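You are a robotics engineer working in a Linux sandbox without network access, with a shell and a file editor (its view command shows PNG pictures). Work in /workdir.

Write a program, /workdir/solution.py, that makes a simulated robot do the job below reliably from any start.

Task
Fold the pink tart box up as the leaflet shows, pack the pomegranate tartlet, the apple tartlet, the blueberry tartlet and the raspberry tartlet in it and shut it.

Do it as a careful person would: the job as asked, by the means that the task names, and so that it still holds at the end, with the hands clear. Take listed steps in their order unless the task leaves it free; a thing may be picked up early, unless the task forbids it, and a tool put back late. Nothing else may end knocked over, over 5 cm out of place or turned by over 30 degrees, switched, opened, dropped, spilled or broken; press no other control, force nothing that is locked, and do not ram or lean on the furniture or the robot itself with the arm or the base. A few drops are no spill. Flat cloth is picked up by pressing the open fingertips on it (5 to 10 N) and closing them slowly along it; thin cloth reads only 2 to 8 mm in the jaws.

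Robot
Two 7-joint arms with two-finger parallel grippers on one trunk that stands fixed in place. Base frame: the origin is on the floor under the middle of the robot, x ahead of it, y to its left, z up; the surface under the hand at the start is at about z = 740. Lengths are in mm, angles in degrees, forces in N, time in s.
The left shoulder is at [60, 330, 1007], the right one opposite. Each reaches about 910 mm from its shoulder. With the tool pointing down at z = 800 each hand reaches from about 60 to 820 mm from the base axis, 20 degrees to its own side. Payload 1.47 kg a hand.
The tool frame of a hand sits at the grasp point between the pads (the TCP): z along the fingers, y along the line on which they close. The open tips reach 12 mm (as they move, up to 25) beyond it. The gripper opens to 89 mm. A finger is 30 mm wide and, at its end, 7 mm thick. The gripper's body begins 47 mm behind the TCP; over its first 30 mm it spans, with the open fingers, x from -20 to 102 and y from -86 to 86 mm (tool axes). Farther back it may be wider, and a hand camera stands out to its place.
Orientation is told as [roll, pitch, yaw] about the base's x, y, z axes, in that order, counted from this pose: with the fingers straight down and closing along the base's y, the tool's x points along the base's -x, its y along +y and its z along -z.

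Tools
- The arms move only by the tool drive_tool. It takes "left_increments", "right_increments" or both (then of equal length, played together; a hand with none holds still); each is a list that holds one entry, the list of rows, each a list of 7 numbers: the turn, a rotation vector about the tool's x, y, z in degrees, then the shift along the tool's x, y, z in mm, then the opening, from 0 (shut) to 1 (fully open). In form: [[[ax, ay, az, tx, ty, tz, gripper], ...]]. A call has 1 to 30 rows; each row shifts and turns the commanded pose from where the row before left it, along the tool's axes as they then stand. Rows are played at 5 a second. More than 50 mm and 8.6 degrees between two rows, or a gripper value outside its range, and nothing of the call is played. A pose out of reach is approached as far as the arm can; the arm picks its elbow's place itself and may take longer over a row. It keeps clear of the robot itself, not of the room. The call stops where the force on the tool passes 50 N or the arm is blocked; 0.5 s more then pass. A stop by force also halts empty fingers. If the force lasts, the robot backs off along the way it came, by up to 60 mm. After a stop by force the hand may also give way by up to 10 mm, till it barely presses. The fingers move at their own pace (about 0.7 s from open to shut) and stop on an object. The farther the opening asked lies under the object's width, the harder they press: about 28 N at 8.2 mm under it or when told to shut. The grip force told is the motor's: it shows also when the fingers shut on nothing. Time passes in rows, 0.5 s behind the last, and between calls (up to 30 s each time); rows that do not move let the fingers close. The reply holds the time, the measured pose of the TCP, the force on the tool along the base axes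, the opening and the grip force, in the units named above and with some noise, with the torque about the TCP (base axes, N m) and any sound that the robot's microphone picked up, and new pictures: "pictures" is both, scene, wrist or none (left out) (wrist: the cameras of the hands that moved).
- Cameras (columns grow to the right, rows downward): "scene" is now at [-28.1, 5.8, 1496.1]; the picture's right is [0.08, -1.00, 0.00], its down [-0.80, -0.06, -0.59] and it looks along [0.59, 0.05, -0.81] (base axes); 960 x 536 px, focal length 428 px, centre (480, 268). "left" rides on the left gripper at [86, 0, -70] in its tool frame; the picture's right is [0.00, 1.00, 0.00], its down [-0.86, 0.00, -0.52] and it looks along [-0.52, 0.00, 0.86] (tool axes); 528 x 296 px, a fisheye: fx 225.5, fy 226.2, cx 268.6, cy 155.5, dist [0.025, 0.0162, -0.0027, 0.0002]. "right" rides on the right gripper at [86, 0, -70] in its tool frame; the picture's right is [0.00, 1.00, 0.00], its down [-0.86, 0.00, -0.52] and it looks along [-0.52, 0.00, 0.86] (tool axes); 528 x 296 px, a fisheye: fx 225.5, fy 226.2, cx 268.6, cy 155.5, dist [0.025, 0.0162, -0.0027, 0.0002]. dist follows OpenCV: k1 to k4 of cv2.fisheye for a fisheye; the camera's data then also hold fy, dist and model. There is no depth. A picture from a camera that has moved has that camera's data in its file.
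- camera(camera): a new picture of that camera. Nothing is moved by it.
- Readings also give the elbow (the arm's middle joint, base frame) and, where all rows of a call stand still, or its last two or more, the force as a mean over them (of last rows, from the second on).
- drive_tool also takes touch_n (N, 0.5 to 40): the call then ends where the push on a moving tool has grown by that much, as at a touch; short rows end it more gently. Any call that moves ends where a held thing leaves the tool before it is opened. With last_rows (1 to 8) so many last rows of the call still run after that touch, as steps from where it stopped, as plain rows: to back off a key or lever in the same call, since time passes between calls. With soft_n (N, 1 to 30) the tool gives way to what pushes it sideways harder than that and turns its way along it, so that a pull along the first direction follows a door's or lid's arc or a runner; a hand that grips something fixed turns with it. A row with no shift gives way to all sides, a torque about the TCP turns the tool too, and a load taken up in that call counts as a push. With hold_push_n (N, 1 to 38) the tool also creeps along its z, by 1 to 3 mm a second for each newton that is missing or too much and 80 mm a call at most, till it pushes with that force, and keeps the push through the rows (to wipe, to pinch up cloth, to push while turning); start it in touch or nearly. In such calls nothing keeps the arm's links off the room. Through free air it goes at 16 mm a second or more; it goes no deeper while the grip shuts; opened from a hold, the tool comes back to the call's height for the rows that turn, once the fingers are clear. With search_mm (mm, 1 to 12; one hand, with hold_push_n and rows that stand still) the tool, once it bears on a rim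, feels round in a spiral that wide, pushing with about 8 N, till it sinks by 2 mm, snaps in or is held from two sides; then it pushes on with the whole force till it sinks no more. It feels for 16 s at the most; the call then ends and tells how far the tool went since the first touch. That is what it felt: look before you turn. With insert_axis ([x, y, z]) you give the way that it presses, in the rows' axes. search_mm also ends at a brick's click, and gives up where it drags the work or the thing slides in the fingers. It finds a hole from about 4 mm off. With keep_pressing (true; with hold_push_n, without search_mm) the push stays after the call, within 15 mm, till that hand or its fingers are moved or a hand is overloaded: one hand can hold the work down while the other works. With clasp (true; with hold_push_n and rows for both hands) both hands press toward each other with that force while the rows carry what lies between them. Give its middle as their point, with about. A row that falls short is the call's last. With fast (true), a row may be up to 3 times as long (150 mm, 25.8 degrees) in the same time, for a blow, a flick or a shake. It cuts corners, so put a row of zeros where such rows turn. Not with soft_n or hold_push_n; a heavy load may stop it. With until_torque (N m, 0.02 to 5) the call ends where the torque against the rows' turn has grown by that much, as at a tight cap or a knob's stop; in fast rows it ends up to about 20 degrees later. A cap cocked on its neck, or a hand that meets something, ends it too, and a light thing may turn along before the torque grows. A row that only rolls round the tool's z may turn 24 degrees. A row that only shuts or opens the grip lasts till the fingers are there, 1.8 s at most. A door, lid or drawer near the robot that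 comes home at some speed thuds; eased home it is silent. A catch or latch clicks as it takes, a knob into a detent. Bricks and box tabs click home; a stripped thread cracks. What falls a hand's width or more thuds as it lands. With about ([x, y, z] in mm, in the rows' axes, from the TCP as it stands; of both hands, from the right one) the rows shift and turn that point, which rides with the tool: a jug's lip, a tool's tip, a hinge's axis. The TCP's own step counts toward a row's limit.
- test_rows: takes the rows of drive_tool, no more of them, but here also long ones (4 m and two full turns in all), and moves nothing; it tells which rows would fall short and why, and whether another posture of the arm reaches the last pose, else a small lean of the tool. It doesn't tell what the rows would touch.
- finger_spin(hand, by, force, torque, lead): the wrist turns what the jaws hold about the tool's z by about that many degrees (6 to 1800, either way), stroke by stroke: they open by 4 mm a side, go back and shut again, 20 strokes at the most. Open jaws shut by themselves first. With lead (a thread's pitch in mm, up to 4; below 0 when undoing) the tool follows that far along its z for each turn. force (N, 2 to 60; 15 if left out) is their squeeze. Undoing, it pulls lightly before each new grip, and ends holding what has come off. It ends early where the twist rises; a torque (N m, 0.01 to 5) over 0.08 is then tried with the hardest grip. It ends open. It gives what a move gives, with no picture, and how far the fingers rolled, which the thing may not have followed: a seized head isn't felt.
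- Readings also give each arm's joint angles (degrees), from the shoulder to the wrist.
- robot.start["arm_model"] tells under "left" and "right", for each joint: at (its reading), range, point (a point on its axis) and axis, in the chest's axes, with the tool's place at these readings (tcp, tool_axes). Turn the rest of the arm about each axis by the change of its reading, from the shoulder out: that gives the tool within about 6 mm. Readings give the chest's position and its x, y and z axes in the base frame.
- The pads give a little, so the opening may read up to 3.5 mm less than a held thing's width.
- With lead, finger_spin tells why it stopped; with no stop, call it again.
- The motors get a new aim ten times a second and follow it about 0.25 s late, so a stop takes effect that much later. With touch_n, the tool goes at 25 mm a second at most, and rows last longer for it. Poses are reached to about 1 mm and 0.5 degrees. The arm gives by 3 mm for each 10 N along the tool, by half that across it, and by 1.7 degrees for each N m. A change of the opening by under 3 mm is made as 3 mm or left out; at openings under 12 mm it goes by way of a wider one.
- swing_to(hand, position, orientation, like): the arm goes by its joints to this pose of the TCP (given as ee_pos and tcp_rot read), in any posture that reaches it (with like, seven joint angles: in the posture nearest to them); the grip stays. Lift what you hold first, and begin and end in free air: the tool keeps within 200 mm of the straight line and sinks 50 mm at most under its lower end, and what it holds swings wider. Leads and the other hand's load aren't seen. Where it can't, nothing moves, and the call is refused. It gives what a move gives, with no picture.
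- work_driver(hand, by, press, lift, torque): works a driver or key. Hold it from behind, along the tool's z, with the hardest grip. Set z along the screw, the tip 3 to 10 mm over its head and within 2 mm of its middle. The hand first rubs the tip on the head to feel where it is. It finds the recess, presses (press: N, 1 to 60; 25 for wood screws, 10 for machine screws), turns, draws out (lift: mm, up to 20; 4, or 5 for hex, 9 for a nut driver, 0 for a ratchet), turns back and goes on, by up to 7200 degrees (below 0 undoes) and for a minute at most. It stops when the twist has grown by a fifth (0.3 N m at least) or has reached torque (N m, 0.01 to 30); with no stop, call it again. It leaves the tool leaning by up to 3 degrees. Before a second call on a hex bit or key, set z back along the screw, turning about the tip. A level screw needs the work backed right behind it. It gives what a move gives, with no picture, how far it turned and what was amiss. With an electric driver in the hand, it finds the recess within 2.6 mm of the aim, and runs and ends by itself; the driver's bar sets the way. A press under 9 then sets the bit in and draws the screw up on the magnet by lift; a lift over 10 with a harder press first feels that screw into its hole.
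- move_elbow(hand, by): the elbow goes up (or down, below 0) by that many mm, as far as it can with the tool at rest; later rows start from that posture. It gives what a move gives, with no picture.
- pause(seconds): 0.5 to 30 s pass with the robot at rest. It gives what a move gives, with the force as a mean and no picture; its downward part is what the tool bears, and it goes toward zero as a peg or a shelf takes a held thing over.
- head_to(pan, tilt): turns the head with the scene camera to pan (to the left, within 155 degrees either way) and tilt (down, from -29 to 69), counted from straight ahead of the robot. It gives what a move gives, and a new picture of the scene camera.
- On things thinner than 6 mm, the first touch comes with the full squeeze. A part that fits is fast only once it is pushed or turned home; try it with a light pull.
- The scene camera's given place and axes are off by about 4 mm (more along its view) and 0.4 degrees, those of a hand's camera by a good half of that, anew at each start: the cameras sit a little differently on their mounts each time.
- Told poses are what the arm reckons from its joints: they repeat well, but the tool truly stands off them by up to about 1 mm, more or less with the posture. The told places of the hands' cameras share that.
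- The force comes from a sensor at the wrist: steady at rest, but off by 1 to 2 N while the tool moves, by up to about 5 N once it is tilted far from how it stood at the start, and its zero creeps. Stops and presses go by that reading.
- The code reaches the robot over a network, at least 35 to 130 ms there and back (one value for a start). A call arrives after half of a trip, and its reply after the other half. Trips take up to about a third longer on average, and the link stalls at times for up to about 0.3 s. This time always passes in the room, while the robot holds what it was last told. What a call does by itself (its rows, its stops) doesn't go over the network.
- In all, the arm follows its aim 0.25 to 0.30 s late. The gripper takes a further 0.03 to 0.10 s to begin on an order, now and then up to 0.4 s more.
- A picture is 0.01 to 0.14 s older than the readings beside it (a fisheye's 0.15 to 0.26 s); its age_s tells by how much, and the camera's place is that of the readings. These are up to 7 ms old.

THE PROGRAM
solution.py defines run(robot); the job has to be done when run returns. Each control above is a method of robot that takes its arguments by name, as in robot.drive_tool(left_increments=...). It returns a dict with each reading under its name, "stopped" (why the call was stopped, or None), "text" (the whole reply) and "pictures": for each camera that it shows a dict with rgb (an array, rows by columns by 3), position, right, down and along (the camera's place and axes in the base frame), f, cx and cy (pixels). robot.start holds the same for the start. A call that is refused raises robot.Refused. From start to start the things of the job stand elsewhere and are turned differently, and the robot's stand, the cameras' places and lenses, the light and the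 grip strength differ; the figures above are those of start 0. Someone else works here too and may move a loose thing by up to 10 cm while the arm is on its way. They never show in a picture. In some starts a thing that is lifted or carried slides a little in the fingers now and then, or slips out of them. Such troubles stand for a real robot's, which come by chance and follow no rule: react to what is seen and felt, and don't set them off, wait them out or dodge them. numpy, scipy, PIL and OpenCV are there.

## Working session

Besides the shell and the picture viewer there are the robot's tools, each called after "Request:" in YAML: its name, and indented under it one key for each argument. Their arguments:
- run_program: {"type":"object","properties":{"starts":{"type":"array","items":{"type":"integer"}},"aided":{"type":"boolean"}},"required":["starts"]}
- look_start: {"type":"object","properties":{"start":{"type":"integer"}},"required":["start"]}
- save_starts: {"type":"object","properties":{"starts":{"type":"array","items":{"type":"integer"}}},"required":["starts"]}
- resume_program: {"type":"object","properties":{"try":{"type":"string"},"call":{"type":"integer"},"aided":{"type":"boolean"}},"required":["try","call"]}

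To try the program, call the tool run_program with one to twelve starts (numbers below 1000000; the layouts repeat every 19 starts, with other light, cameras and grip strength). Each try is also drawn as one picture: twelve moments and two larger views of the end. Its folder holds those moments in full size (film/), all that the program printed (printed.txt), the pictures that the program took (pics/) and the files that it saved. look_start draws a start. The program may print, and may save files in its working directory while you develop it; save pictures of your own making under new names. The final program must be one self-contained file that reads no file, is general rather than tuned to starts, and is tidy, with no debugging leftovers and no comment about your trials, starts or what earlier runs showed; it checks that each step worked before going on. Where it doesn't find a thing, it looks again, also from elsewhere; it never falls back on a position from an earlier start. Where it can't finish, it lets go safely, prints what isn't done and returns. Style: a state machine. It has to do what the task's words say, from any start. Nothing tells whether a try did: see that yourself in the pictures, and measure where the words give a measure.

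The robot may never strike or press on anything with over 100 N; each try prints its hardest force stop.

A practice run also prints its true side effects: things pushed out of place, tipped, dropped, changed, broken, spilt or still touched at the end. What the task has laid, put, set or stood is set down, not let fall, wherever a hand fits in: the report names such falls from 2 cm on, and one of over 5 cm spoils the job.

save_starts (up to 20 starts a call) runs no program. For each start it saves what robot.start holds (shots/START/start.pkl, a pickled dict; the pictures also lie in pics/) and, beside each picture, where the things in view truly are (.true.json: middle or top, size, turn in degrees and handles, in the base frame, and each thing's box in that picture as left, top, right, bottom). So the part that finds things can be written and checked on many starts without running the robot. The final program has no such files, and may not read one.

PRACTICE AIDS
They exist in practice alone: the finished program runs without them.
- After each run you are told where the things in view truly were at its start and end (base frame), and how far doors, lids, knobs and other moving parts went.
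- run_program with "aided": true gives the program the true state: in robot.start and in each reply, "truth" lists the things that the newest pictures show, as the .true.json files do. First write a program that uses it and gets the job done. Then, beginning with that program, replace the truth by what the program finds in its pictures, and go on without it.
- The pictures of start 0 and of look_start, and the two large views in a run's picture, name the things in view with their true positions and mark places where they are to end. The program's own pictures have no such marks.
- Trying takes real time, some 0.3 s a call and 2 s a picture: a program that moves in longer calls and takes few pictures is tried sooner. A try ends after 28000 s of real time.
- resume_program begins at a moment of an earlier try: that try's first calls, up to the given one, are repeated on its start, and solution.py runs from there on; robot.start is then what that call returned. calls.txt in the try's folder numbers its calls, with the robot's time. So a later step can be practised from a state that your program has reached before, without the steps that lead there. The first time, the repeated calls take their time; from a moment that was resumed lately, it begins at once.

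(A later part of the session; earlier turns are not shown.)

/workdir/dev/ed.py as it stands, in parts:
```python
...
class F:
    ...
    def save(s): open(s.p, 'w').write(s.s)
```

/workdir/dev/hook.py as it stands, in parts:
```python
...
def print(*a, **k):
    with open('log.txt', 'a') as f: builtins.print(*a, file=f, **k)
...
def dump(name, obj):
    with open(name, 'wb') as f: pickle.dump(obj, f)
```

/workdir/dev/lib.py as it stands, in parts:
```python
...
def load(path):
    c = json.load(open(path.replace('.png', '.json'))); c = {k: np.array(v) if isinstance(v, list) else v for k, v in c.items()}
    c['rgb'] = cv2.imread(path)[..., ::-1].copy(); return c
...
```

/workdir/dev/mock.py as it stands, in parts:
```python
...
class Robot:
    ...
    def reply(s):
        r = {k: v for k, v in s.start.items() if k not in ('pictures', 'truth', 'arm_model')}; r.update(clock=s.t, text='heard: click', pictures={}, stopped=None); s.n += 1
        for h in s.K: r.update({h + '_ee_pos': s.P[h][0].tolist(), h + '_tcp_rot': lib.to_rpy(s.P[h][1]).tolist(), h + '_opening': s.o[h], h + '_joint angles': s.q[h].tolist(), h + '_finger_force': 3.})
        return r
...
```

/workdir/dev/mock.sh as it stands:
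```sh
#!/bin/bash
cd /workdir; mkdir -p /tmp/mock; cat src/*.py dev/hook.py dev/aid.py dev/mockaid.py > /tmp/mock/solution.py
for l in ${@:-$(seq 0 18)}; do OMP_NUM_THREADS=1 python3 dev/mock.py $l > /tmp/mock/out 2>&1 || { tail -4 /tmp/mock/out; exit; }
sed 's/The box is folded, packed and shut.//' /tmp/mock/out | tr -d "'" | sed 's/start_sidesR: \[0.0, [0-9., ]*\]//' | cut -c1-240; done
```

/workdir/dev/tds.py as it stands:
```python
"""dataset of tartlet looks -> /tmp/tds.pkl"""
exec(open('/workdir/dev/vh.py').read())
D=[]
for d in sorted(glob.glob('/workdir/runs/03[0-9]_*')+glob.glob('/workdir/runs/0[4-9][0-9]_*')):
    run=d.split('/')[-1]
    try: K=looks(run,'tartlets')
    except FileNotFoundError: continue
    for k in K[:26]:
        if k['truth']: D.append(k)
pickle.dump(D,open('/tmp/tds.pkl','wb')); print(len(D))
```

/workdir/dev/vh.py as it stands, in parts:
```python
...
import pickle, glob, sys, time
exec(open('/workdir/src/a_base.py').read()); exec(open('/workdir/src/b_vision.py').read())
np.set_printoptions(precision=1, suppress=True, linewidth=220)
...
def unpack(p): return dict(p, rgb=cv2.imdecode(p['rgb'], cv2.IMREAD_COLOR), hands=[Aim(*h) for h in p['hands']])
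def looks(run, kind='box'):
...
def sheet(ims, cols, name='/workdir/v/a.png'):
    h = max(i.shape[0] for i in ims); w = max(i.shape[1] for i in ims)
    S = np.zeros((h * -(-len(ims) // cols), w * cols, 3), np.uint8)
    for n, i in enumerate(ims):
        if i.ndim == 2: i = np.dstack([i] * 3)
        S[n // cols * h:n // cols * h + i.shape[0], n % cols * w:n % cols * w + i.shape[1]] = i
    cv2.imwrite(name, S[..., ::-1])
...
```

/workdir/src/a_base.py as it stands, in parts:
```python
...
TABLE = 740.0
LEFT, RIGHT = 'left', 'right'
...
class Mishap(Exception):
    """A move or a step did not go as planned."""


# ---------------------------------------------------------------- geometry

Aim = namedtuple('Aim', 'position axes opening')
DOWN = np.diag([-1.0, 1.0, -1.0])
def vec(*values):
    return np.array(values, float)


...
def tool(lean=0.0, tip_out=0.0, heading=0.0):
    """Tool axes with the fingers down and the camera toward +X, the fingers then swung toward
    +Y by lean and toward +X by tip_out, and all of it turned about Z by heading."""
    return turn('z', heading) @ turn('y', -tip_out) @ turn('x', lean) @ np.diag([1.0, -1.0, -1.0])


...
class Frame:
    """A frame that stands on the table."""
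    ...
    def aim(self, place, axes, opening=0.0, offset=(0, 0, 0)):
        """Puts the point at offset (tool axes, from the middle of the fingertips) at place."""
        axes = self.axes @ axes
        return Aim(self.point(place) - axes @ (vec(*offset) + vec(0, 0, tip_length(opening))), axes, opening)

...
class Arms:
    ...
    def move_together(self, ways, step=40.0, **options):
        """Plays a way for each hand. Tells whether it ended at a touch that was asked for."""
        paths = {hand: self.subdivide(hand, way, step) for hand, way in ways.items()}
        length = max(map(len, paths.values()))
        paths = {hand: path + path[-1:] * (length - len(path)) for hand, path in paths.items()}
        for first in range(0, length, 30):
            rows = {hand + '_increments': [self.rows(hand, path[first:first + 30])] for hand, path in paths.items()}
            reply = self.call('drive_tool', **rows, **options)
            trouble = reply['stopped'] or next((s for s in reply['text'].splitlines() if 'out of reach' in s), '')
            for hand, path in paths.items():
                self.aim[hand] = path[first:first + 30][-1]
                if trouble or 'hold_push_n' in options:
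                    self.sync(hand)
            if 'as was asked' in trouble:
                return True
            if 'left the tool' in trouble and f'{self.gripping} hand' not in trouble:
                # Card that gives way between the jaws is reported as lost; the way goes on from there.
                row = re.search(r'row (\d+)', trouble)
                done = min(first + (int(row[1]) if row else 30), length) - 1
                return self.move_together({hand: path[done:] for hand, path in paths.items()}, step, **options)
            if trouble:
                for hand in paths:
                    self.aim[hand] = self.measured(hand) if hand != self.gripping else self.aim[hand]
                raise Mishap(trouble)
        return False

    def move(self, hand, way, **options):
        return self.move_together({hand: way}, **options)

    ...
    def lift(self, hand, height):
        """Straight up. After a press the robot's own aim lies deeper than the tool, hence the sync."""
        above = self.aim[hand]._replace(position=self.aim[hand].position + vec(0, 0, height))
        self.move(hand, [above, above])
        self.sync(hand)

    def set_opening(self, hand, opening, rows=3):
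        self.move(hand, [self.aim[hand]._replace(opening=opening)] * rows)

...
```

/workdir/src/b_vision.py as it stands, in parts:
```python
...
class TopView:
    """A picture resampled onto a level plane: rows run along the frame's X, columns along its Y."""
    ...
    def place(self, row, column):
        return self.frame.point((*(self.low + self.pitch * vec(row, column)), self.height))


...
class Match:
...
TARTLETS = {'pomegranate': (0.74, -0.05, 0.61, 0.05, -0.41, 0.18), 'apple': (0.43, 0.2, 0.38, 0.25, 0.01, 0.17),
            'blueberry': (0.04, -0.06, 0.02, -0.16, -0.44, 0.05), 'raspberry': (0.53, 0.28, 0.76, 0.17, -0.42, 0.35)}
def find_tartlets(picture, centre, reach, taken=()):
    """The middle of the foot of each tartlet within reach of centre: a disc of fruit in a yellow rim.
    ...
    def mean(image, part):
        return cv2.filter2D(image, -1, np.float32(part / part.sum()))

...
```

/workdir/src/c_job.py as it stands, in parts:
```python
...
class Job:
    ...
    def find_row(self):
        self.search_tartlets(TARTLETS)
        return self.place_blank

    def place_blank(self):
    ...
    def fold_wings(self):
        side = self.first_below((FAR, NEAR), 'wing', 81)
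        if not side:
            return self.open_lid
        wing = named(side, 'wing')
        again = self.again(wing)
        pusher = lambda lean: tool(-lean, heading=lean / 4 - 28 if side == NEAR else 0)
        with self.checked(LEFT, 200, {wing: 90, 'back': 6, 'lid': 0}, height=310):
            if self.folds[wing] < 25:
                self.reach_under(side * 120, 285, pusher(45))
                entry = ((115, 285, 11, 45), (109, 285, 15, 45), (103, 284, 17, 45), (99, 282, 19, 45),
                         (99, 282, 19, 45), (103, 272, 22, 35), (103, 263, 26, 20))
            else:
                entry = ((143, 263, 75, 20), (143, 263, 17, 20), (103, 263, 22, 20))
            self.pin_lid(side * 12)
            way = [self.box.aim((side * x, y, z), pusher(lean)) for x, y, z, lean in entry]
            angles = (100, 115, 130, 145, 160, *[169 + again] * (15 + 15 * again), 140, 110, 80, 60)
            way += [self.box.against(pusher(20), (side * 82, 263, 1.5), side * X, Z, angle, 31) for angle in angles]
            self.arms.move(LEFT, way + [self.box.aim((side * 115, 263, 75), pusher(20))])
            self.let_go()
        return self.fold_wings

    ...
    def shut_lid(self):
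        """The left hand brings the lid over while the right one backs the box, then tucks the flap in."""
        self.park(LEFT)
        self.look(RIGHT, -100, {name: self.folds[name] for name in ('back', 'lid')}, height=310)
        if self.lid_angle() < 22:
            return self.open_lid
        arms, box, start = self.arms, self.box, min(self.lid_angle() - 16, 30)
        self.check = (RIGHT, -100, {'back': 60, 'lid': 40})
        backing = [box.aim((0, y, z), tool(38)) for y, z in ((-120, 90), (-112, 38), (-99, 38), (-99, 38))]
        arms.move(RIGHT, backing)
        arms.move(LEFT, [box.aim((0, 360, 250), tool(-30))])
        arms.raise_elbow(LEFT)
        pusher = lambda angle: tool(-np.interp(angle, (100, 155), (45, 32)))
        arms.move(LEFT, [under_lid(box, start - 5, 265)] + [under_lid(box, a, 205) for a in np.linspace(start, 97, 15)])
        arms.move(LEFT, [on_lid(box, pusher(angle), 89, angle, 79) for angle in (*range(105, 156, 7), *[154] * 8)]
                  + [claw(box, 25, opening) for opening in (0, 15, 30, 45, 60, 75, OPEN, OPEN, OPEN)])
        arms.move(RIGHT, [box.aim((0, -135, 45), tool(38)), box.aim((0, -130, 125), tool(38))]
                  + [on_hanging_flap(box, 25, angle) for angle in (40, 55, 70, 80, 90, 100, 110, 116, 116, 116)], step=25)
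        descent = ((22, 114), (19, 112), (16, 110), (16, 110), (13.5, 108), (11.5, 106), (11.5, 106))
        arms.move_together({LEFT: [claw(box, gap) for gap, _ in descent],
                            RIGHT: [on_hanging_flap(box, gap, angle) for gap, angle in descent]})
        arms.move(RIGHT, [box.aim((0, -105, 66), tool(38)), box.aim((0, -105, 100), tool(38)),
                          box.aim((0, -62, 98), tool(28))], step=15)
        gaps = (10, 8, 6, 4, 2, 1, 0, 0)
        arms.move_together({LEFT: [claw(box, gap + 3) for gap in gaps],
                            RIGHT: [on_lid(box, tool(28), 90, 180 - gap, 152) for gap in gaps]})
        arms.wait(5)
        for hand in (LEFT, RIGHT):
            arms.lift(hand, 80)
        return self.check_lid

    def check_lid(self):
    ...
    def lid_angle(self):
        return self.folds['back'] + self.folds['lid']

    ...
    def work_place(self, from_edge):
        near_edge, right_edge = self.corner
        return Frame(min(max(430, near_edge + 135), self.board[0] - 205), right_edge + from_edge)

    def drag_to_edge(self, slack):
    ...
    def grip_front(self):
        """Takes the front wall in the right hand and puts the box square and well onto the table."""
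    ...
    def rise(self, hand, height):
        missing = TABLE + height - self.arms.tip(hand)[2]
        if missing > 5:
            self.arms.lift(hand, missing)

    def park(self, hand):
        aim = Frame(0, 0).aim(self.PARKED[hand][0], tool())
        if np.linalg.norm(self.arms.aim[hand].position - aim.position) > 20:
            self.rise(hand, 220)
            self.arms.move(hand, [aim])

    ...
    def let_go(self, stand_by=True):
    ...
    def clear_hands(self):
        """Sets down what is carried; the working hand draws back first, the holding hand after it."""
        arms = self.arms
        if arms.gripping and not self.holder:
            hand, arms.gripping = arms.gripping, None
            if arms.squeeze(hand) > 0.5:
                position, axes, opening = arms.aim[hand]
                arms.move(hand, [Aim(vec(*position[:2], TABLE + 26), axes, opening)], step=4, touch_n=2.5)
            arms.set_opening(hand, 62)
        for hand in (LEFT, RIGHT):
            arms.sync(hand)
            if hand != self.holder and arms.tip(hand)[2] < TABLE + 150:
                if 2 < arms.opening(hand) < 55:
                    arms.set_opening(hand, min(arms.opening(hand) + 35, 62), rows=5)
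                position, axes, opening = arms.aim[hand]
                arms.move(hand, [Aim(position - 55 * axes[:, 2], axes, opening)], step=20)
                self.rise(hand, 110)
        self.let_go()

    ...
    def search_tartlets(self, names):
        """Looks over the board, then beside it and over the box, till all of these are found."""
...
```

```bash
cd /workdir && grep -n -A40 'INJECT' runs/035_start189/log.txt | cut -c1-260 | head -60
```

```text
293:!! INJECT moveout
294-  #255 t559 drive L [169.2 127.9  52.2] F[ 1.1  1.1 -0.5] o47.6/2.0 e1193
295-  #256 t562 drive L [153.8 -26.7  52.3] F[ 1.   1.  -0.4] o47.6/2.1 e1041 j[53, 73, -6, 30, 5, 65, 5] left hand out of reach, approached as far as the arm can: row 14 (row 14: the arm is stretched; short by 4.0 mm and 0.0 degrees)
296-pack: left hand out of reach, approached as far as the arm can: row 14 (row 14: the arm is stretched; short by 4.0 mm and 0.0 degrees)
297-== recover t562 #256
298-  #257 t566 drive L [154.5 -26.6   5.3] F[0.6 1.1 0.5] o47.6/1.6 e1019 j[53, 78, -6, 30, 5, 61, 5] stopped in row 13 (left hand): the force on the tool changed by as much as was asked; the commanded pose now lies on the row's line, as far along as the tool
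299-  #258 t567 drive L [154.3 -25.5   7.8] F[ 0.6  0.9 -0.1] o62.4/0.0 e1025
300-  #259 t568 drive L [145.4 -17.2  59.7] F[ 1.   1.5 -0.9] o62.4/0.0 e1087
301-  #260 t570 drive L [145.5 -17.7 112.8] F[ 0.8  1.2 -0.4] o62.4/0.0 e1095
302-  #261 t571 drive L [144.8 -17.6 153.8] F[ 0.8  0.9 -0.5] o62.4/0.1 e1075 j[53, 67, -6, 26, 4, 76, 5] left hand out of reach, approached as far as the arm can: row 2 (row 2: the arm is stretched; short by 30.0 mm and 0.0 degrees)
303-recovering: left hand out of reach, approached as far as the arm can: row 2 (row 2: the arm is stretched; short by 30.0 mm and 0.0 degrees)
304-  #262 t572 drive L [143.7 -15.4 164.1] F[ 0.9  1.4 -0.2] o62.4/0.1 e1067 j[52, 68, -6, 21, 4, 79, 6] left hand out of reach, approached as far as the arm can: row 1 (row 1: the arm is stretched; short by 23.0 mm and 0.0 degrees)
305-recovering: left hand out of reach, approached as far as the arm can: row 1 (row 1: the arm is stretched; short by 23.0 mm and 0.0 degrees)
306-  #263 t573 drive L [142.8 -14.5 173.5] F[ 0.8  1.4 -0.2] o62.4/0.0 e1084 j[52, 65, -4, 26, 3, 77, 6] left hand out of reach, approached as far as the arm can: row 1 (row 1: the arm is stretched; short by 19.0 mm and 0.0 degrees)
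307-recovering: left hand out of reach, approached as far as the arm can: row 1 (row 1: the arm is stretched; short by 19.0 mm and 0.0 degrees)
308-  #264 t574 drive L [141.8 -13.2 179.8] F[ 1.1  1.1 -0.2] o62.4/0.0 e1079 j[52, 66, -4, 23, 3, 79, 6] left hand out of reach, approached as far as the arm can: row 1 (row 1: the arm is stretched; short by 16.0 mm and 0.0 degrees)
309-recovering: left hand out of reach, approached as far as the arm can: row 1 (row 1: the arm is stretched; short by 16.0 mm and 0.0 degrees)
310-== finish t574 #264
311-  #265 t575 drive L [141.  -12.2 183.3] F[ 0.5  1.6 -0.2] o62.4/0.2 e1072 j[52, 67, -4, 20, 3, 81, 6] left hand out of reach, approached as far as the arm can: row 1 (row 1: the arm is stretched; short by 17.0 mm and 0.0 degrees)
312-Not done: stopped at "pack"; packed: nothing.
313-END {'NW': 91.7, 'FW': 92.7, 'lid': 2.1, 'flap': 63.3, 'back': 35.5, 'front': 89.4, 'top': 86.2, 'inner': 92.9, 'NS': 90.0, 'FS': 89.1, 'NBE': 87.4, 'FBE': 87.3, 'NFE': 89.6, 'FFE': 89.6}
```

```bash
cd /workdir && for r in 172 171; do echo == $r; grep -A45 'INJECT \(notuck\|ajar\)' runs/035_start$r/log.txt | cut -c1-200 | head -48; done
```

```text
== 172
!! INJECT notuck
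  #338 t668 drive L [ 0.7 53.  53.8] F[-0.5  0.1 11.1] o85.7/0.1 e1254
  #339 t671 drive R [ -0.1 -61.4  97.2] F[-0.   0.4 -0.2] o0.0/16.4 e1303
  #340 t673 drive L [ 1.  55.3 45. ] F[-4.2  6.  16.3] o83.5/0.0 e1250 R [  0.2 -53.1  60. ] F[-1.9  1.   7.7] o0.0/16.4 e1298
  #341 t679 pause
  #342 t680 drive L [ -0.4  54.  119.5] F[0.4 0.5 0.5] o88.8/0.1 e1274
  #343 t682 drive R [ -0.1 -53.6 136.8] F[ 0.  -0.2  0.1] o0.0/16.5 e1305
== check_lid t682 #343
== finish t682 #343
  #344 t683 drive L [  0.7  53.8 221.5] F[0.3 0.3 0.4] o88.8/0.0 e1290
  #345 t686 drive L [ 27.9 543.1 259.4] F[ 0.5 -0.1  1. ] o0.0/16.0 e1298
  #346 t688 drive R [ -0.2 -53.4 220.1] F[ 0.2  0.2 -0.1] o0.0/16.5 e1303
  #347 t690 drive R [  30.  -305.3  260.1] F[ 0.2  0.  -0.1] o0.0/16.7 e1304
   box [ 435.6 -148.3] -0.2 m3 err [-5.4 -5.3] -0.2 tilt 0 back=51 lid=51 flap=35
== shut_lid t690 #348
  #349 t702 drive R [ -38.3 -100.1  195.8] F[-0.1 -0.1  0.1] o0.0/16.2 e1272
   box [ 440.4 -140.6] -0.1 m2 err [-0.6  2.4] -0.1 tilt 0 back=52 lid=50/53
  #351 t705 drive R [  0.7 -98.8  37.8] F[ 0.1 -0.3 -0.2] o0.0/16.5 e1287
  #352 t706 drive L [ -1.  359.6 249.5] F[ 0.6 -0.3  0.9] o0.0/16.5 e1285
  #353 t712 drive L [ -0.3  74.3 201.8] F[0.5 0.5 0.6] o0.0/16.3 e1297
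  #354 t714 drive L [ 13.   51.3 122.2] F[-0.5  4.   3. ] o0.0/16.1 e1272 j[80, 19, -44, 121, 70, 42, -12] stopped in row 10 (left hand): the force on the tool passed its limit at 62 N (the readings a
shut_lid: stopped in row 10 (left hand): the force on the tool passed its limit at 62 N (the readings are from after the stop); the commanded pose is now the measured one
== recover t714 #354
  #355 t716 drive L [ 12.2  82.3 165.5] F[0.5 0.2 0.6] o0.0/16.2 e1291
  #356 t717 drive R [   3.7 -147.2   83.8] F[-0.2  0.2 -0.2] o0.0/16.0 e1298
  #357 t718 drive R [   4.4 -147.8  109.4] F[0. 0. 0.] o0.0/16.2 e1301
  #358 t719 drive L [ 12.6  82.4 220.3] F[0.1 0.1 0.3] o0.0/16.1 e1299
  #359 t722 drive L [ 29.3 540.6 261.7] F[0.7 0.1 0.6] o0.0/16.0 e1289
  #360 t724 drive R [   4.2 -147.3  251. ] F[-0.1 -0.  -0.1] o0.0/16.5 e1302
  #361 t726 drive R [ -38.5 -100.9  246.2] F[0.  0.  0.2] o0.0/16.4 e1270
   box [ 448.3 -155.6] -1.6 m4 err [-0.7  1.4] 0.4 tilt 0 back=53 lid=53/55
== shut_lid t726 #362
  #363 t733 drive R [ -38.7 -101.2  196.3] F[ 0.  -0.1  0.3] o0.0/16.3 e1277
   box [ 448.3 -154.6] -1.7 m1 err [-0.7  2.4] 0.3 tilt 0 back=55 lid=52/55
  #365 t736 drive R [ -0.6 -99.7  37.4] F[-0.2 -0.6 -0.1] o0.0/16.6 e1286
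  #366 t738 drive L [  0.2 360.3 251. ] F[0.6 0.5 0.3] o0.0/16.1 e1277
  #367 t739 move_ L [  0.3 359.6 251.4] F[0.  0.  0.8] o0.0/17.0 e1298 j[45, -18, -40, 128, 20, 65, -4] by27
  #368 t744 drive L [ -1.   74.5 200.6] F[0.3 0.4 0.6] o0.0/16.7 e1292
  #369 t746 drive L [ 14.1  49.9 120.1] F[-0.3  1.8  2.4] o0.0/16.7 e1268 j[62, 19, -24, 116, 61, 39, -8] stopped in row 10 (left hand): the force on the tool passed its limit at 62 N (the readings ar
shut_lid: stopped in row 10 (left hand): the force on the tool passed its limit at 62 N (the readings are from after the stop); the commanded pose is now the measured one
== recover t746 #369
  #370 t748 drive L [ 13.2  80.7 164.3] F[-0.   0.3  0.4] o0.0/16.5 e1286
  #371 t750 drive R [   1.3 -150.5   81. ] F[-0.   0.1 -0.1] o0.0/16.2 e1296
  #372 t750 drive R [   2.4 -150.   110.4] F[-0.2 -0.  -0.2] o0.0/15.6 e1301
  #373 t752 drive L [ 13.4  80.7 219.8] F[0.2 0.6 0.9] o0.0/16.3 e1294
  #374 t755 drive L [  6.3 555.3 260.5] F[0.1 0.1 0.5] o0.0/16.8 e1298
== 171
!! INJECT ajar
  #335 t677 drive L [ -3.   59.9 183.5] F[1.2 1.1 1.4] o88.9/0.0 e1279
== check_lid t677 #335
== finish t677 #335
  #336 t678 drive L [ -3.2  59.7 220.1] F[0.8 1.  1. ] o88.9/0.4 e1285
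  #337 t681 drive L [ 29.4 595.1 260.2] F[ 0.4 -0.9 -0.5] o43.7/27.7 e1294
  #338 t683 drive R [ -0.6 -99.  220.5] F[ 0.1 -1.1  0.2] o0.0/22.8 e1304
  #339 t685 drive R [  29.1 -254.5  261. ] F[-0.3 -0.1  0.9] o0.0/22.5 e1305
   MEASURE FAILED the box does not look as expected 0.9819105
check_lid: the box does not look as expected
== recover t685 #340
  #341 t696 drive R [-39.5 -99.3 244.8] F[-0.1 -0.3  1. ] o0.0/22.2 e1264
   MEASURE FAILED the box does not look as expected 1.0
recovering: the box does not look as expected
  #343 t702 drive R [-39.3 -99.4 250.5] F[-0.3 -0.3  0.9] o0.0/22.5 e1264
  #344 t703 drive R [-38.7 -59.4 246.6] F[-0.3 -0.3  1.1] o0.0/22.3 e1268
   MEASURE FAILED the box does not look as expected 0.97049993
recovering: the box does not look as expected
  #346 t710 drive R [ -38.7 -120.6  246.6] F[-0.4 -0.2  0.9] o0.0/22.5 e1264
   MEASURE FAILED the box does not look as expected 1.0
recovering: the box does not look as expected
  #348 t717 drive R [-38.3 -29.4 246.8] F[-0.5 -0.2  1. ] o0.0/22.5 e1272
   MEASURE FAILED the box does not look as expected 0.9773825
recovering: the box does not look as expected
== finish t717 #349
  #350 t726 drive R [  27.4 -253.2  260. ] F[-0.1 -0.3  0.9] o0.0/23.0 e1305
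Not done: stopped at "check lid"; packed: pomegranate, apple, blueberry, raspberry.
END {'NW': 89.9, 'FW': 93.3, 'lid': 25.1, 'flap': 103.4, 'back': 44.1, 'front': 89.5, 'top': 85.8, 'inner': 93.4, 'NS': 89.5, 'FS': 89.9, 'NBE': 86.1, 'FBE': 88.2, 'NFE': 89.6, 'FFE': 89.6}
```

```bash
cd /workdir && python3 - <<'E'
from dev.ed import F
F('src/a_base.py').sub('''    """A move or a step did not go as planned."""
''', '''    """A move or a step did not go as planned."""


class OutOfReach(Mishap):
    """A move went only as far as the arm could."""
''').sub('''                raise Mishap(trouble)
        return False''', '''                raise (Mishap if reply['stopped'] else OutOfReach)(trouble)
        return False''').save()
f = F('src/c_job.py')
f.sub('''        self.search_tartlets(TARTLETS)
''', '''        self.search_tartlets(TARTLETS)
        self.board[0] = np.median([place[0] for place in self.tartlets.values()])
''')
f.sub('''        near_edge, right_edge = self.corner
        return Frame(min(max(430, near_edge + 135), self.board[0] - 205), right_edge + from_edge)
''', '''        """Well on the table and clear of the board, but not so near that the right arm meets the trunk."""
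        near_edge, right_edge = self.corner
        return Frame(max(min(max(430, near_edge + 135), self.board[0] - 202), 372), right_edge + from_edge)
''')
f.sub('''            return self.open_lid
        arms, box, start = self.arms, self.box, min(self.lid_angle() - 16, 30)
        self.check = (RIGHT, -100, {'back': 60, 'lid': 40})
        backing = [box.aim((0, y, z), tool(38)) for y, z in ((-120, 90), (-112, 38), (-99, 38), (-99, 38))]
        arms.move(RIGHT, backing)
''', '''            return self.open_lid
        if np.linalg.norm(self.box.origin - self.work_place(155).origin) > 30 or abs(self.box.yaw) > 8:
            self.grip_front()
            self.let_go()
            return self.shut_lid
        arms, box, start = self.arms, self.box, min(self.lid_angle() - 16, 30)
        self.check = (RIGHT, -100, {'back': 60, 'lid': 40})
        arms.move(RIGHT, [box.aim((0, y, z), tool(50)) for y, z in ((-120, 90), (-112, 38), (-99, 38), (-99, 38))])
''')
f.sub("box.aim((0, -130, 125), tool(38))]", "box.aim((0, -130, 135), tool(38))]")
f.sub('''        for hand in (LEFT, RIGHT):
            arms.lift(hand, 80)
        return self.check_lid
''', '''        self.park(LEFT)
        return self.check_lid
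''')
f.sub('''        if missing > 5:
            self.arms.lift(hand, missing)
''', '''        if missing > 5:
            with contextlib.suppress(OutOfReach):
                self.arms.lift(hand, missing)
''')
f.sub("aim = Frame(0, 0).aim(self.PARKED[hand][0], tool())", "aim = Frame(0, 0).aim(self.PARKED[hand][0], tool(), self.arms.aim[hand].opening)")
f.sub('''                arms.move(hand, [Aim(position - 55 * axes[:, 2], axes, opening)], step=20)
                self.rise(hand, 110)
''', '''                with contextlib.suppress(OutOfReach):
                    arms.move(hand, [Aim(position - 55 * axes[:, 2], axes, opening)], step=20)
                if hand == LEFT and opening > 80:
                    arms.set_opening(hand, 0, rows=5)  # or the lid may spring in between the fingers
                self.rise(hand, 110)
''')
f.save()
E
dev/mock.sh 2>&1 | cut -c1-200; python3 dev/tds.py >/dev/null 2>&1; python3 dev/tt.py
```

```text
L10 L10 R10 R10 0 ok 553 257 {} 
L10 L10 R10 R10 1 ok 551 244 {} 
L10 R10 R10 R10 2 ok 556 247 {} 
R10 R10 R10 R10 3 ok 554 246 {} 
R10 L10 L10 L10 4 ok 560 247 {} 
R10 R10 R10 R10 5 ok 552 246 {} 
R10 R10 R10 R10 6 ok 554 246 {} 
R10 R10 R10 R10 7 ok 553 252 {} 
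L10 L10 R10 R10 8 ok 561 247 {} 
L10 R10 R10 R10 9 ok 557 247 {} 
L10 L10 L16 R14 10 ok 549 259 {} 
L10 L10 L10 R10 11 ok 550 249 {} 
R10 R10 R10 R10 12 ok 554 246 {} 
L10 R10 R10 R10 13 ok 555 247 {} 
R10 R10 R10 R10 14 ok 553 260 {} 
L10 L10 R10 R10 15 ok 548 261 {} 
L10 R10 R10 R10 16 ok 554 247 {} 
R10 R10 R10 R10 17 ok 553 262 {} 
L10 R10 R10 R10 18 ok 568 261 {} 
pomegranate 203 doubt [0.15 0.41 0.74] peak [0.32 0.46 0.6 ] err [1.1  2.44 3.55] floor wrong 0
apple 208 doubt [0.1  0.22 0.31] peak [0.15 0.23 0.3 ] err [1.11 2.46 4.29] floor wrong 0
blueberry 234 doubt [0.1 0.2 0.3] peak [0.24 0.28 0.36] err [1.16 2.57 4.01] floor wrong 0
raspberry 198 doubt [0.12 0.24 0.45] peak [0.32 0.44 0.52] err [1.13 2.4  5.78] floor wrong 0
13 [(np.float64(0.25), 0.61, 'pomegranate', ['raspberry'], 'start171', 304), (np.float64(0.26), 0.08, 'apple', [], 'start181', 242), (np.float64(0.27), 0.07, 'apple', [], 'start142', 240), (np.float64(0.28), 0.07, 'apple', [], 'start141', 231), (np.float64(0.28), 0.08, 'apple', [], 'start171', 230), (np.float64(0.32), 0.07, 'apple', [], 'start171', 286), (np.float64(0.34), 0.2, 'apple', [], 'start175', 331), (np.float64(0.34), 0.21, 'apple', [], 'start175', 309), (np.float64(0.35), 0.1, 'apple', [], 'start173', 311), (np.float64(0.36), 0.11, 'apple', [], 'start173', 291), (np.float64(0.36), 0.21, 'apple', [], 'start175', 287), (np.float64(0.36), 0.4, 'raspberry', ['apple'], 'start186', 267), (np.float64(0.38), 0.41, 'raspberry', ['apple'], 'start186', 255)]
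27 [('raspberry', 'start171', 304, 306, 77), ('apple', 'start173', 287, 321, 77), ('apple', 'start173', 289, 366, 59), ('apple', 'start173', 291, 351, 63), ('apple', 'start173', 293, 364, 59), ('apple', 'start173', 301, 369, 58), ('apple', 'start173', 307, 322, 77), ('apple', 'start173', 309, 366, 59), ('apple', 'start173', 311, 352, 63), ('apple', 'start173', 313, 365, 59), ('apple', 'start173', 320, 369, 58), ('apple', 'start173', 327, 321, 77), ('apple', 'start175', 277, 345, 74), ('apple', 'start175', 283, 335, 83)]
```

```bash
cd /workdir && cat dev/tds.py; python3 - <<'E'
exec(open('/workdir/dev/vh.py').read())
ims=[]
for run,call in (('035_start171',304),('035_start186',255),('035_start186',267)):
    k=next(k for k in looks(run,'tartlets') if k['call']==call); p=unpack(k['picture'])
    print(run,call,{n:t['centre'] for n,t in k['truth'].items()}, k['centre'], find_tartlets(p,k['centre'],k['reach']))
    ims.append(cv2.resize(p['rgb'],None,fx=1.4,fy=1.4,interpolation=cv2.INTER_CUBIC))
sheet(ims,2)
E
grep -n 'tartlets' runs/035_start186/log.txt | cut -c1-200; grep -n 'tartlets' runs/035_start171/log.txt | tail -8| cut -c1-200
```

```text
"""dataset of tartlet looks -> /tmp/tds.pkl"""
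exec(open('/workdir/dev/vh.py').read())
D=[]
for d in sorted(glob.glob('/workdir/runs/03[0-9]_*')+glob.glob('/workdir/runs/0[4-9][0-9]_*')):
    run=d.split('/')[-1]
    try: K=looks(run,'tartlets')
    except FileNotFoundError: continue
    for k in K[:26]:
        if k['truth']: D.append(k)
pickle.dump(D,open('/tmp/tds.pkl','wb')); print(len(D))
035_start171 304 {'pomegranate': [407.0, -163.0, 756.0], 'apple': [406.0, -231.0, 756.0], 'blueberry': [476.0, -231.0, 756.0], 'raspberry': [706.0, -124.0, 761.0]} [ 706.7 -124.5  748. ] {'pomegranate': array([ 705. , -123.4,  748. ])}
035_start186 255 {'pomegranate': [595.0, 287.0, 761.0], 'apple': [591.0, 195.0, 761.0], 'blueberry': [587.0, 103.0, 761.0], 'raspberry': [582.0, 11.0, 761.0]} [594.3 286.8 748. ] {'raspberry': array([589.8, 192.4, 748. ])}
035_start186 267 {'pomegranate': [595.0, 287.0, 761.0], 'apple': [591.0, 195.0, 761.0], 'blueberry': [587.0, 103.0, 761.0], 'raspberry': [582.0, 11.0, 761.0]} [594.3 286.8 748. ] {'pomegranate': array([594.3, 286.3, 748. ]), 'raspberry': array([589.8, 193.9, 748. ])}
27:   tartlets p[593.1 287.3   8. ]e[-1.9  0.3] a[590.1 196.1   8. ]e[-0.9  1.1] r[582.6  12.2   8. ]e[0.6 1.2] b[585.6 103.4   8. ]e[-1.4  0.4] missing []
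276:   tartlets p[594.3 286.8   8. ]e[-0.7 -0.2] a[589.8 194.1   8. ]e[-1.2 -0.9] missing ['b', 'r']
278:   tartlets missing ['p', 'a', 'b', 'r']
290:   tartlets p[593.1 287.3   8. ]e[-1.9  0.3] a[590.1 196.1   8. ]e[-0.9  1.1] r[582.6  12.2   8. ]e[0.6 1.2] b[585.6 103.4   8. ]e[-1.4  0.4] missing []
292:   tartlets p[594.3 286.8   8. ]e[-0.7 -0.2] a[589.8 194.1   8. ]e[-1.2 -0.9] missing ['b', 'r']
294:   tartlets r[589.8 192.4   8. ]e[  7.8 181.4] missing ['p', 'a', 'b']
305:   tartlets p[593.1 288.8   8. ]e[-1.9  1.8] a[590.1 196.1   8. ]e[-0.9  1.1] b[585.6 103.4   8. ]e[-1.4  0.4] r[582.6  12.2   8. ]e[0.6 1.2] missing []
307:   tartlets p[594.3 286.8   8. ]e[-0.7 -0.2] a[589.8 194.1   8. ]e[-1.2 -0.9] missing ['b', 'r']
309:   tartlets p[594.3 286.3   8. ]e[-0.7 -0.7] r[589.8 193.9   8. ]e[  7.8 182.9] missing ['a', 'b']
322:   tartlets p[344.1  -7.2   0. ]e[-1.9 -0.2] missing ['a', 'b', 'r']
327:   tartlets a[589.6 195.1   8. ]e[-1.4  0.1] b[585.1 102.4   8. ]e[-1.9 -0.6] missing ['p', 'r']
329:   tartlets a[589.5 194.4   8. ]e[-1.5 -0.6] b[583.5 100.5   8. ]e[-3.5 -2.5] missing ['p', 'r']
342:   tartlets a[348.7 -76.4   0. ]e[-0.3  0.6] missing ['p', 'b', 'r']
348:   tartlets r[583.2  12.    8. ]e[1.2 1. ] b[586.2 103.2   8. ]e[-0.8  0.2] missing ['p', 'a']
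350:   tartlets b[587.6 103.    8. ]e[ 0.6 -0. ] missing ['p', 'a', 'r']
363:   tartlets b[417.7 -79.2   0. ]e[-0.3 -1.2] missing ['p', 'a', 'r']
368:   tartlets r[582.9  11.6   8. ]e[0.9 0.6] missing ['p', 'a', 'b']
370:   tartlets r[584.3  11.4   8. ]e[2.3 0.4] missing ['p', 'a', 'b']
383:   tartlets r[417.6  -8.9   0. ]e[0.6 0.1] missing ['p', 'a', 'b']
329:   tartlets r[ 706.7 -124.5    8. ]e[ 0.7 -0.5] b[697.8 -31.8   8. ]e[-1.2  0.2] missing ['p', 'a']
331:   tartlets b[699.1 -33.6   8. ]e[ 0.1 -1.6] missing ['p', 'a', 'r']
344:   tartlets b[ 475.3 -229.6    0. ]e[-0.7  1.4] missing ['p', 'a', 'r']
349:   tartlets p[ 705.  -123.4    8. ]e[298.   39.6] missing ['a', 'b', 'r']
358:   tartlets r[ 706.3 -125.3    8. ]e[ 0.3 -1.3] missing ['p', 'a', 'b']
361:   tartlets r[ 706.  -124.3    8. ]e[ 0.  -0.3] missing ['p', 'a', 'b']
363:   tartlets r[ 705.9 -124.6    8. ]e[-0.1 -0.6] missing ['p', 'a', 'b']
376:   tartlets r[ 476.4 -160.8    0. ]e[-0.6  0.2] missing ['p', 'a', 'b']
```

View /workdir/v/a.png

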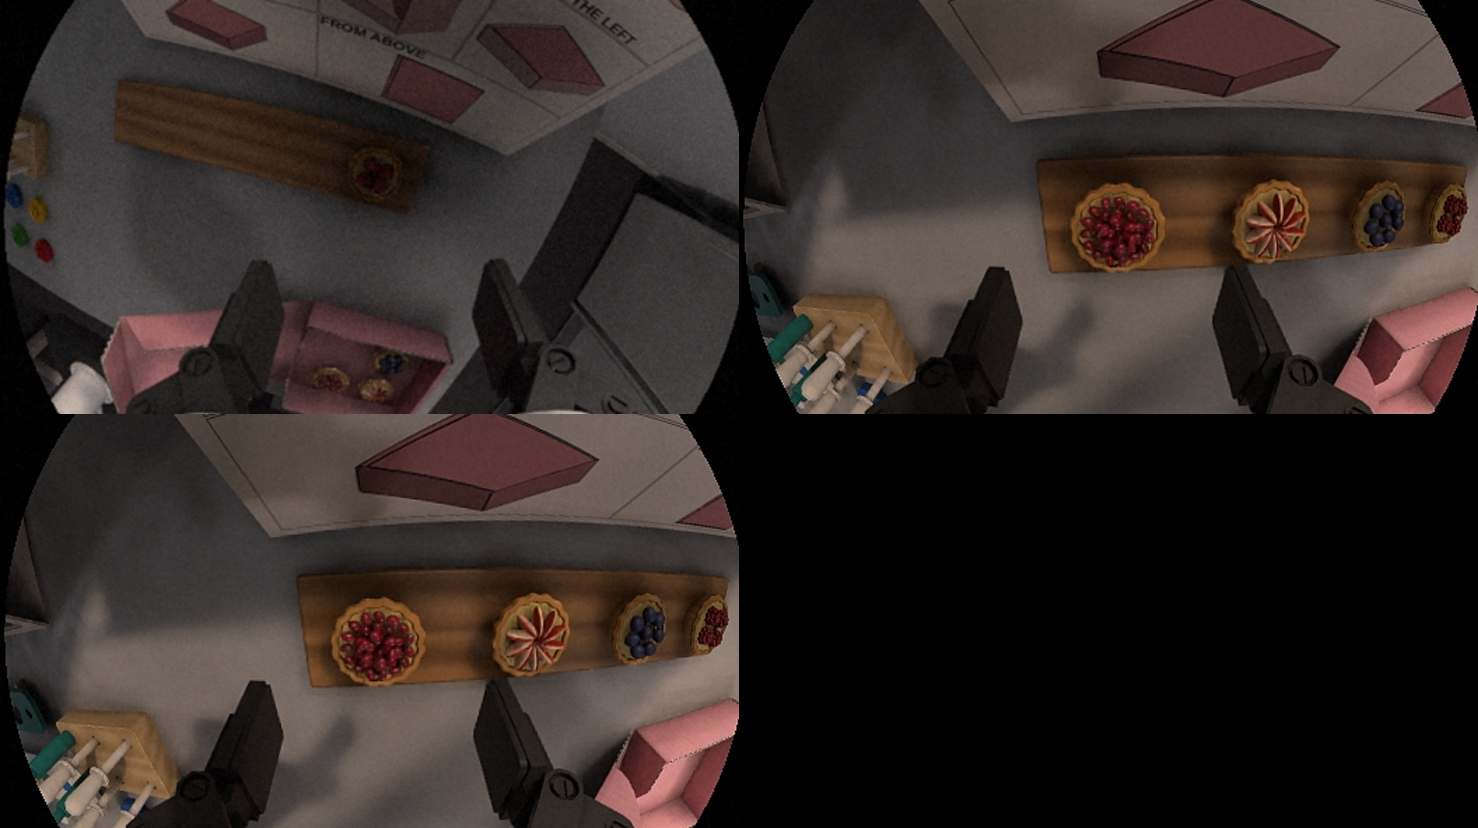

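```bash
cd /workdir && cat > dev/tf.py <<'E'
exec(open('/workdir/dev/vh.py').read())
np.set_printoptions(precision=2)
D=pickle.load(open('/tmp/tds.pkl','rb'))
size=24; across, along = np.mgrid[-size:size + 1, -size:size + 1] * 1.5; radius=np.hypot(across,along)
disc, middle, band, rim = ((low <= radius) & (radius < high) for low, high in ((0, 17.5), (0, 8), (8, 16), (20, 25)))
P=[]
for k in D:
    if k['run'][-3:] in ('173','175','187') and k['call']>270: continue
    p=unpack(k['picture'])
    for n,t in k['truth'].items():
        c=vec(*t['centre']); top=vec(c[0],c[1],TABLE+(8 if c[2]>758 else 0)+21); ray=top-p['position']
        if np.abs(c-k['centre'])[:2].max()>k['reach'] or -ray[2]/np.linalg.norm(ray)<0.7: continue
        at=p['position']+ray*(TABLE+28-p['position'][2])/ray[2]
        v=TopView(p,Frame(*at[:2]),(-36,-36),(37,37),1.5,height=28)
        if v.seen[rim].mean()>0.99: P.append((n,v.rgb,k['run'][4:],k['call']))
pickle.dump(P,open('/tmp/tp.pkl','wb')); print(len(P))
names=list(TARTLETS); y=np.array([names.index(p[0]) for p in P])
for sigma in (0,1,1.5,2):
    Fs=[]
    for n,rgb,*_ in P:
        rgb=cv2.GaussianBlur(rgb,(0,0),sigma) if sigma else rgb
        r,g,b=cv2.split(np.log(rgb)); warm,yellow,light=r-g,g-b,np.log(rgb.sum(axis=2))
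        Fs.append([*[im[part].mean() for part in (middle,band) for im in (warm,yellow)], light[band].mean()-light[rim].mean(), warm[disc].std()])
    Fs=np.array(Fs); M=np.array([Fs[y==i].mean(0) for i in range(4)])
    d=np.linalg.norm(Fs[:,None]-M[None],axis=2); own=d[np.arange(len(y)),y]; o=d.copy(); o[np.arange(len(y)),y]=9
    print(sigma,'wrong',[(P[i][0][0],P[i][2],P[i][3]) for i in np.nonzero(own>o.min(1))[0]],'max own',[own[y==i].max().round(2).item() for i in range(4)],'margin p1',np.percentile(o.min(1)-own,[0,1,5]))
    print(M.round(2).tolist())
E
python3 dev/tf.py
```

```text
738
0 wrong [('p', 'start145', 21), ('r', 'start171', 304), ('a', 'start186', 242), ('a', 'start186', 255), ('a', 'start186', 267)] max own [0.6899999976158142, 0.4300000071525574, 0.3199999928474426, 0.4699999988079071] margin p1 [-0.08  0.06  0.23]
[[0.7699999809265137, -0.05999999865889549, 0.6299999952316284, 0.05000000074505806, -0.4099999964237213, 0.20000000298023224], [0.4399999976158142, 0.20999999344348907, 0.38999998569488525, 0.25999999046325684, 0.009999999776482582, 0.18000000715255737], [0.03999999910593033, -0.07000000029802322, 0.019999999552965164, -0.15000000596046448, -0.4300000071525574, 0.05999999865889549], [0.550000011920929, 0.2800000011920929, 0.7799999713897705, 0.1599999964237213, -0.41999998688697815, 0.36000001430511475]]
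1 wrong [('p', 'start145', 21), ('r', 'start171', 304)] max own [0.6000000238418579, 0.25999999046325684, 0.3100000023841858, 0.4399999976158142] margin p1 [-0.05  0.12  0.23]
[[0.7300000190734863, -0.05000000074505806, 0.6100000143051147, 0.05000000074505806, -0.3700000047683716, 0.12999999523162842], [0.4099999964237213, 0.20000000298023224, 0.36000001430511475, 0.25, 0.03999999910593033, 0.10999999940395355], [0.03999999910593033, -0.07999999821186066, 0.029999999329447746, -0.12999999523162842, -0.4000000059604645, 0.03999999910593033], [0.5299999713897705, 0.27000001072883606, 0.7200000286102295, 0.1899999976158142, -0.3799999952316284, 0.30000001192092896]]
1.5 wrong [('p', 'start145', 21), ('r', 'start171', 304), ('r', 'start189', 21)] max own [0.5799999833106995, 0.23000000417232513, 0.28999999165534973, 0.41999998688697815] margin p1 [-0.06  0.13  0.21]
[[0.7200000286102295, -0.05000000074505806, 0.6000000238418579, 0.05999999865889549, -0.3400000035762787, 0.11999999731779099], [0.4099999964237213, 0.20000000298023224, 0.3499999940395355, 0.25, 0.05000000074505806, 0.07999999821186066], [0.03999999910593033, -0.10000000149011612, 0.03999999910593033, -0.10000000149011612, -0.3700000047683716, 0.029999999329447746], [0.5400000214576721, 0.27000001072883606, 0.6700000166893005, 0.20999999344348907, -0.3400000035762787, 0.25]]
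2 wrong [('p', 'start145', 21), ('r', 'start171', 304), ('r', 'start189', 21)] max own [0.550000011920929, 0.2199999988079071, 0.27000001072883606, 0.4000000059604645] margin p1 [-0.06  0.1   0.18]
[[0.7099999785423279, -0.03999999910593033, 0.5799999833106995, 0.07000000029802322, -0.3100000023841858, 0.10999999940395355], [0.4000000059604645, 0.20000000298023224, 0.3400000035762787, 0.25999999046325684, 0.05000000074505806, 0.07000000029802322], [0.03999999910593033, -0.10999999940395355, 0.05000000074505806, -0.07000000029802322, -0.33000001311302185, 0.029999999329447746], [0.5400000214576721, 0.27000001072883606, 0.6200000047683716, 0.23999999463558197, -0.30000001192092896, 0.20000000298023224]]
```

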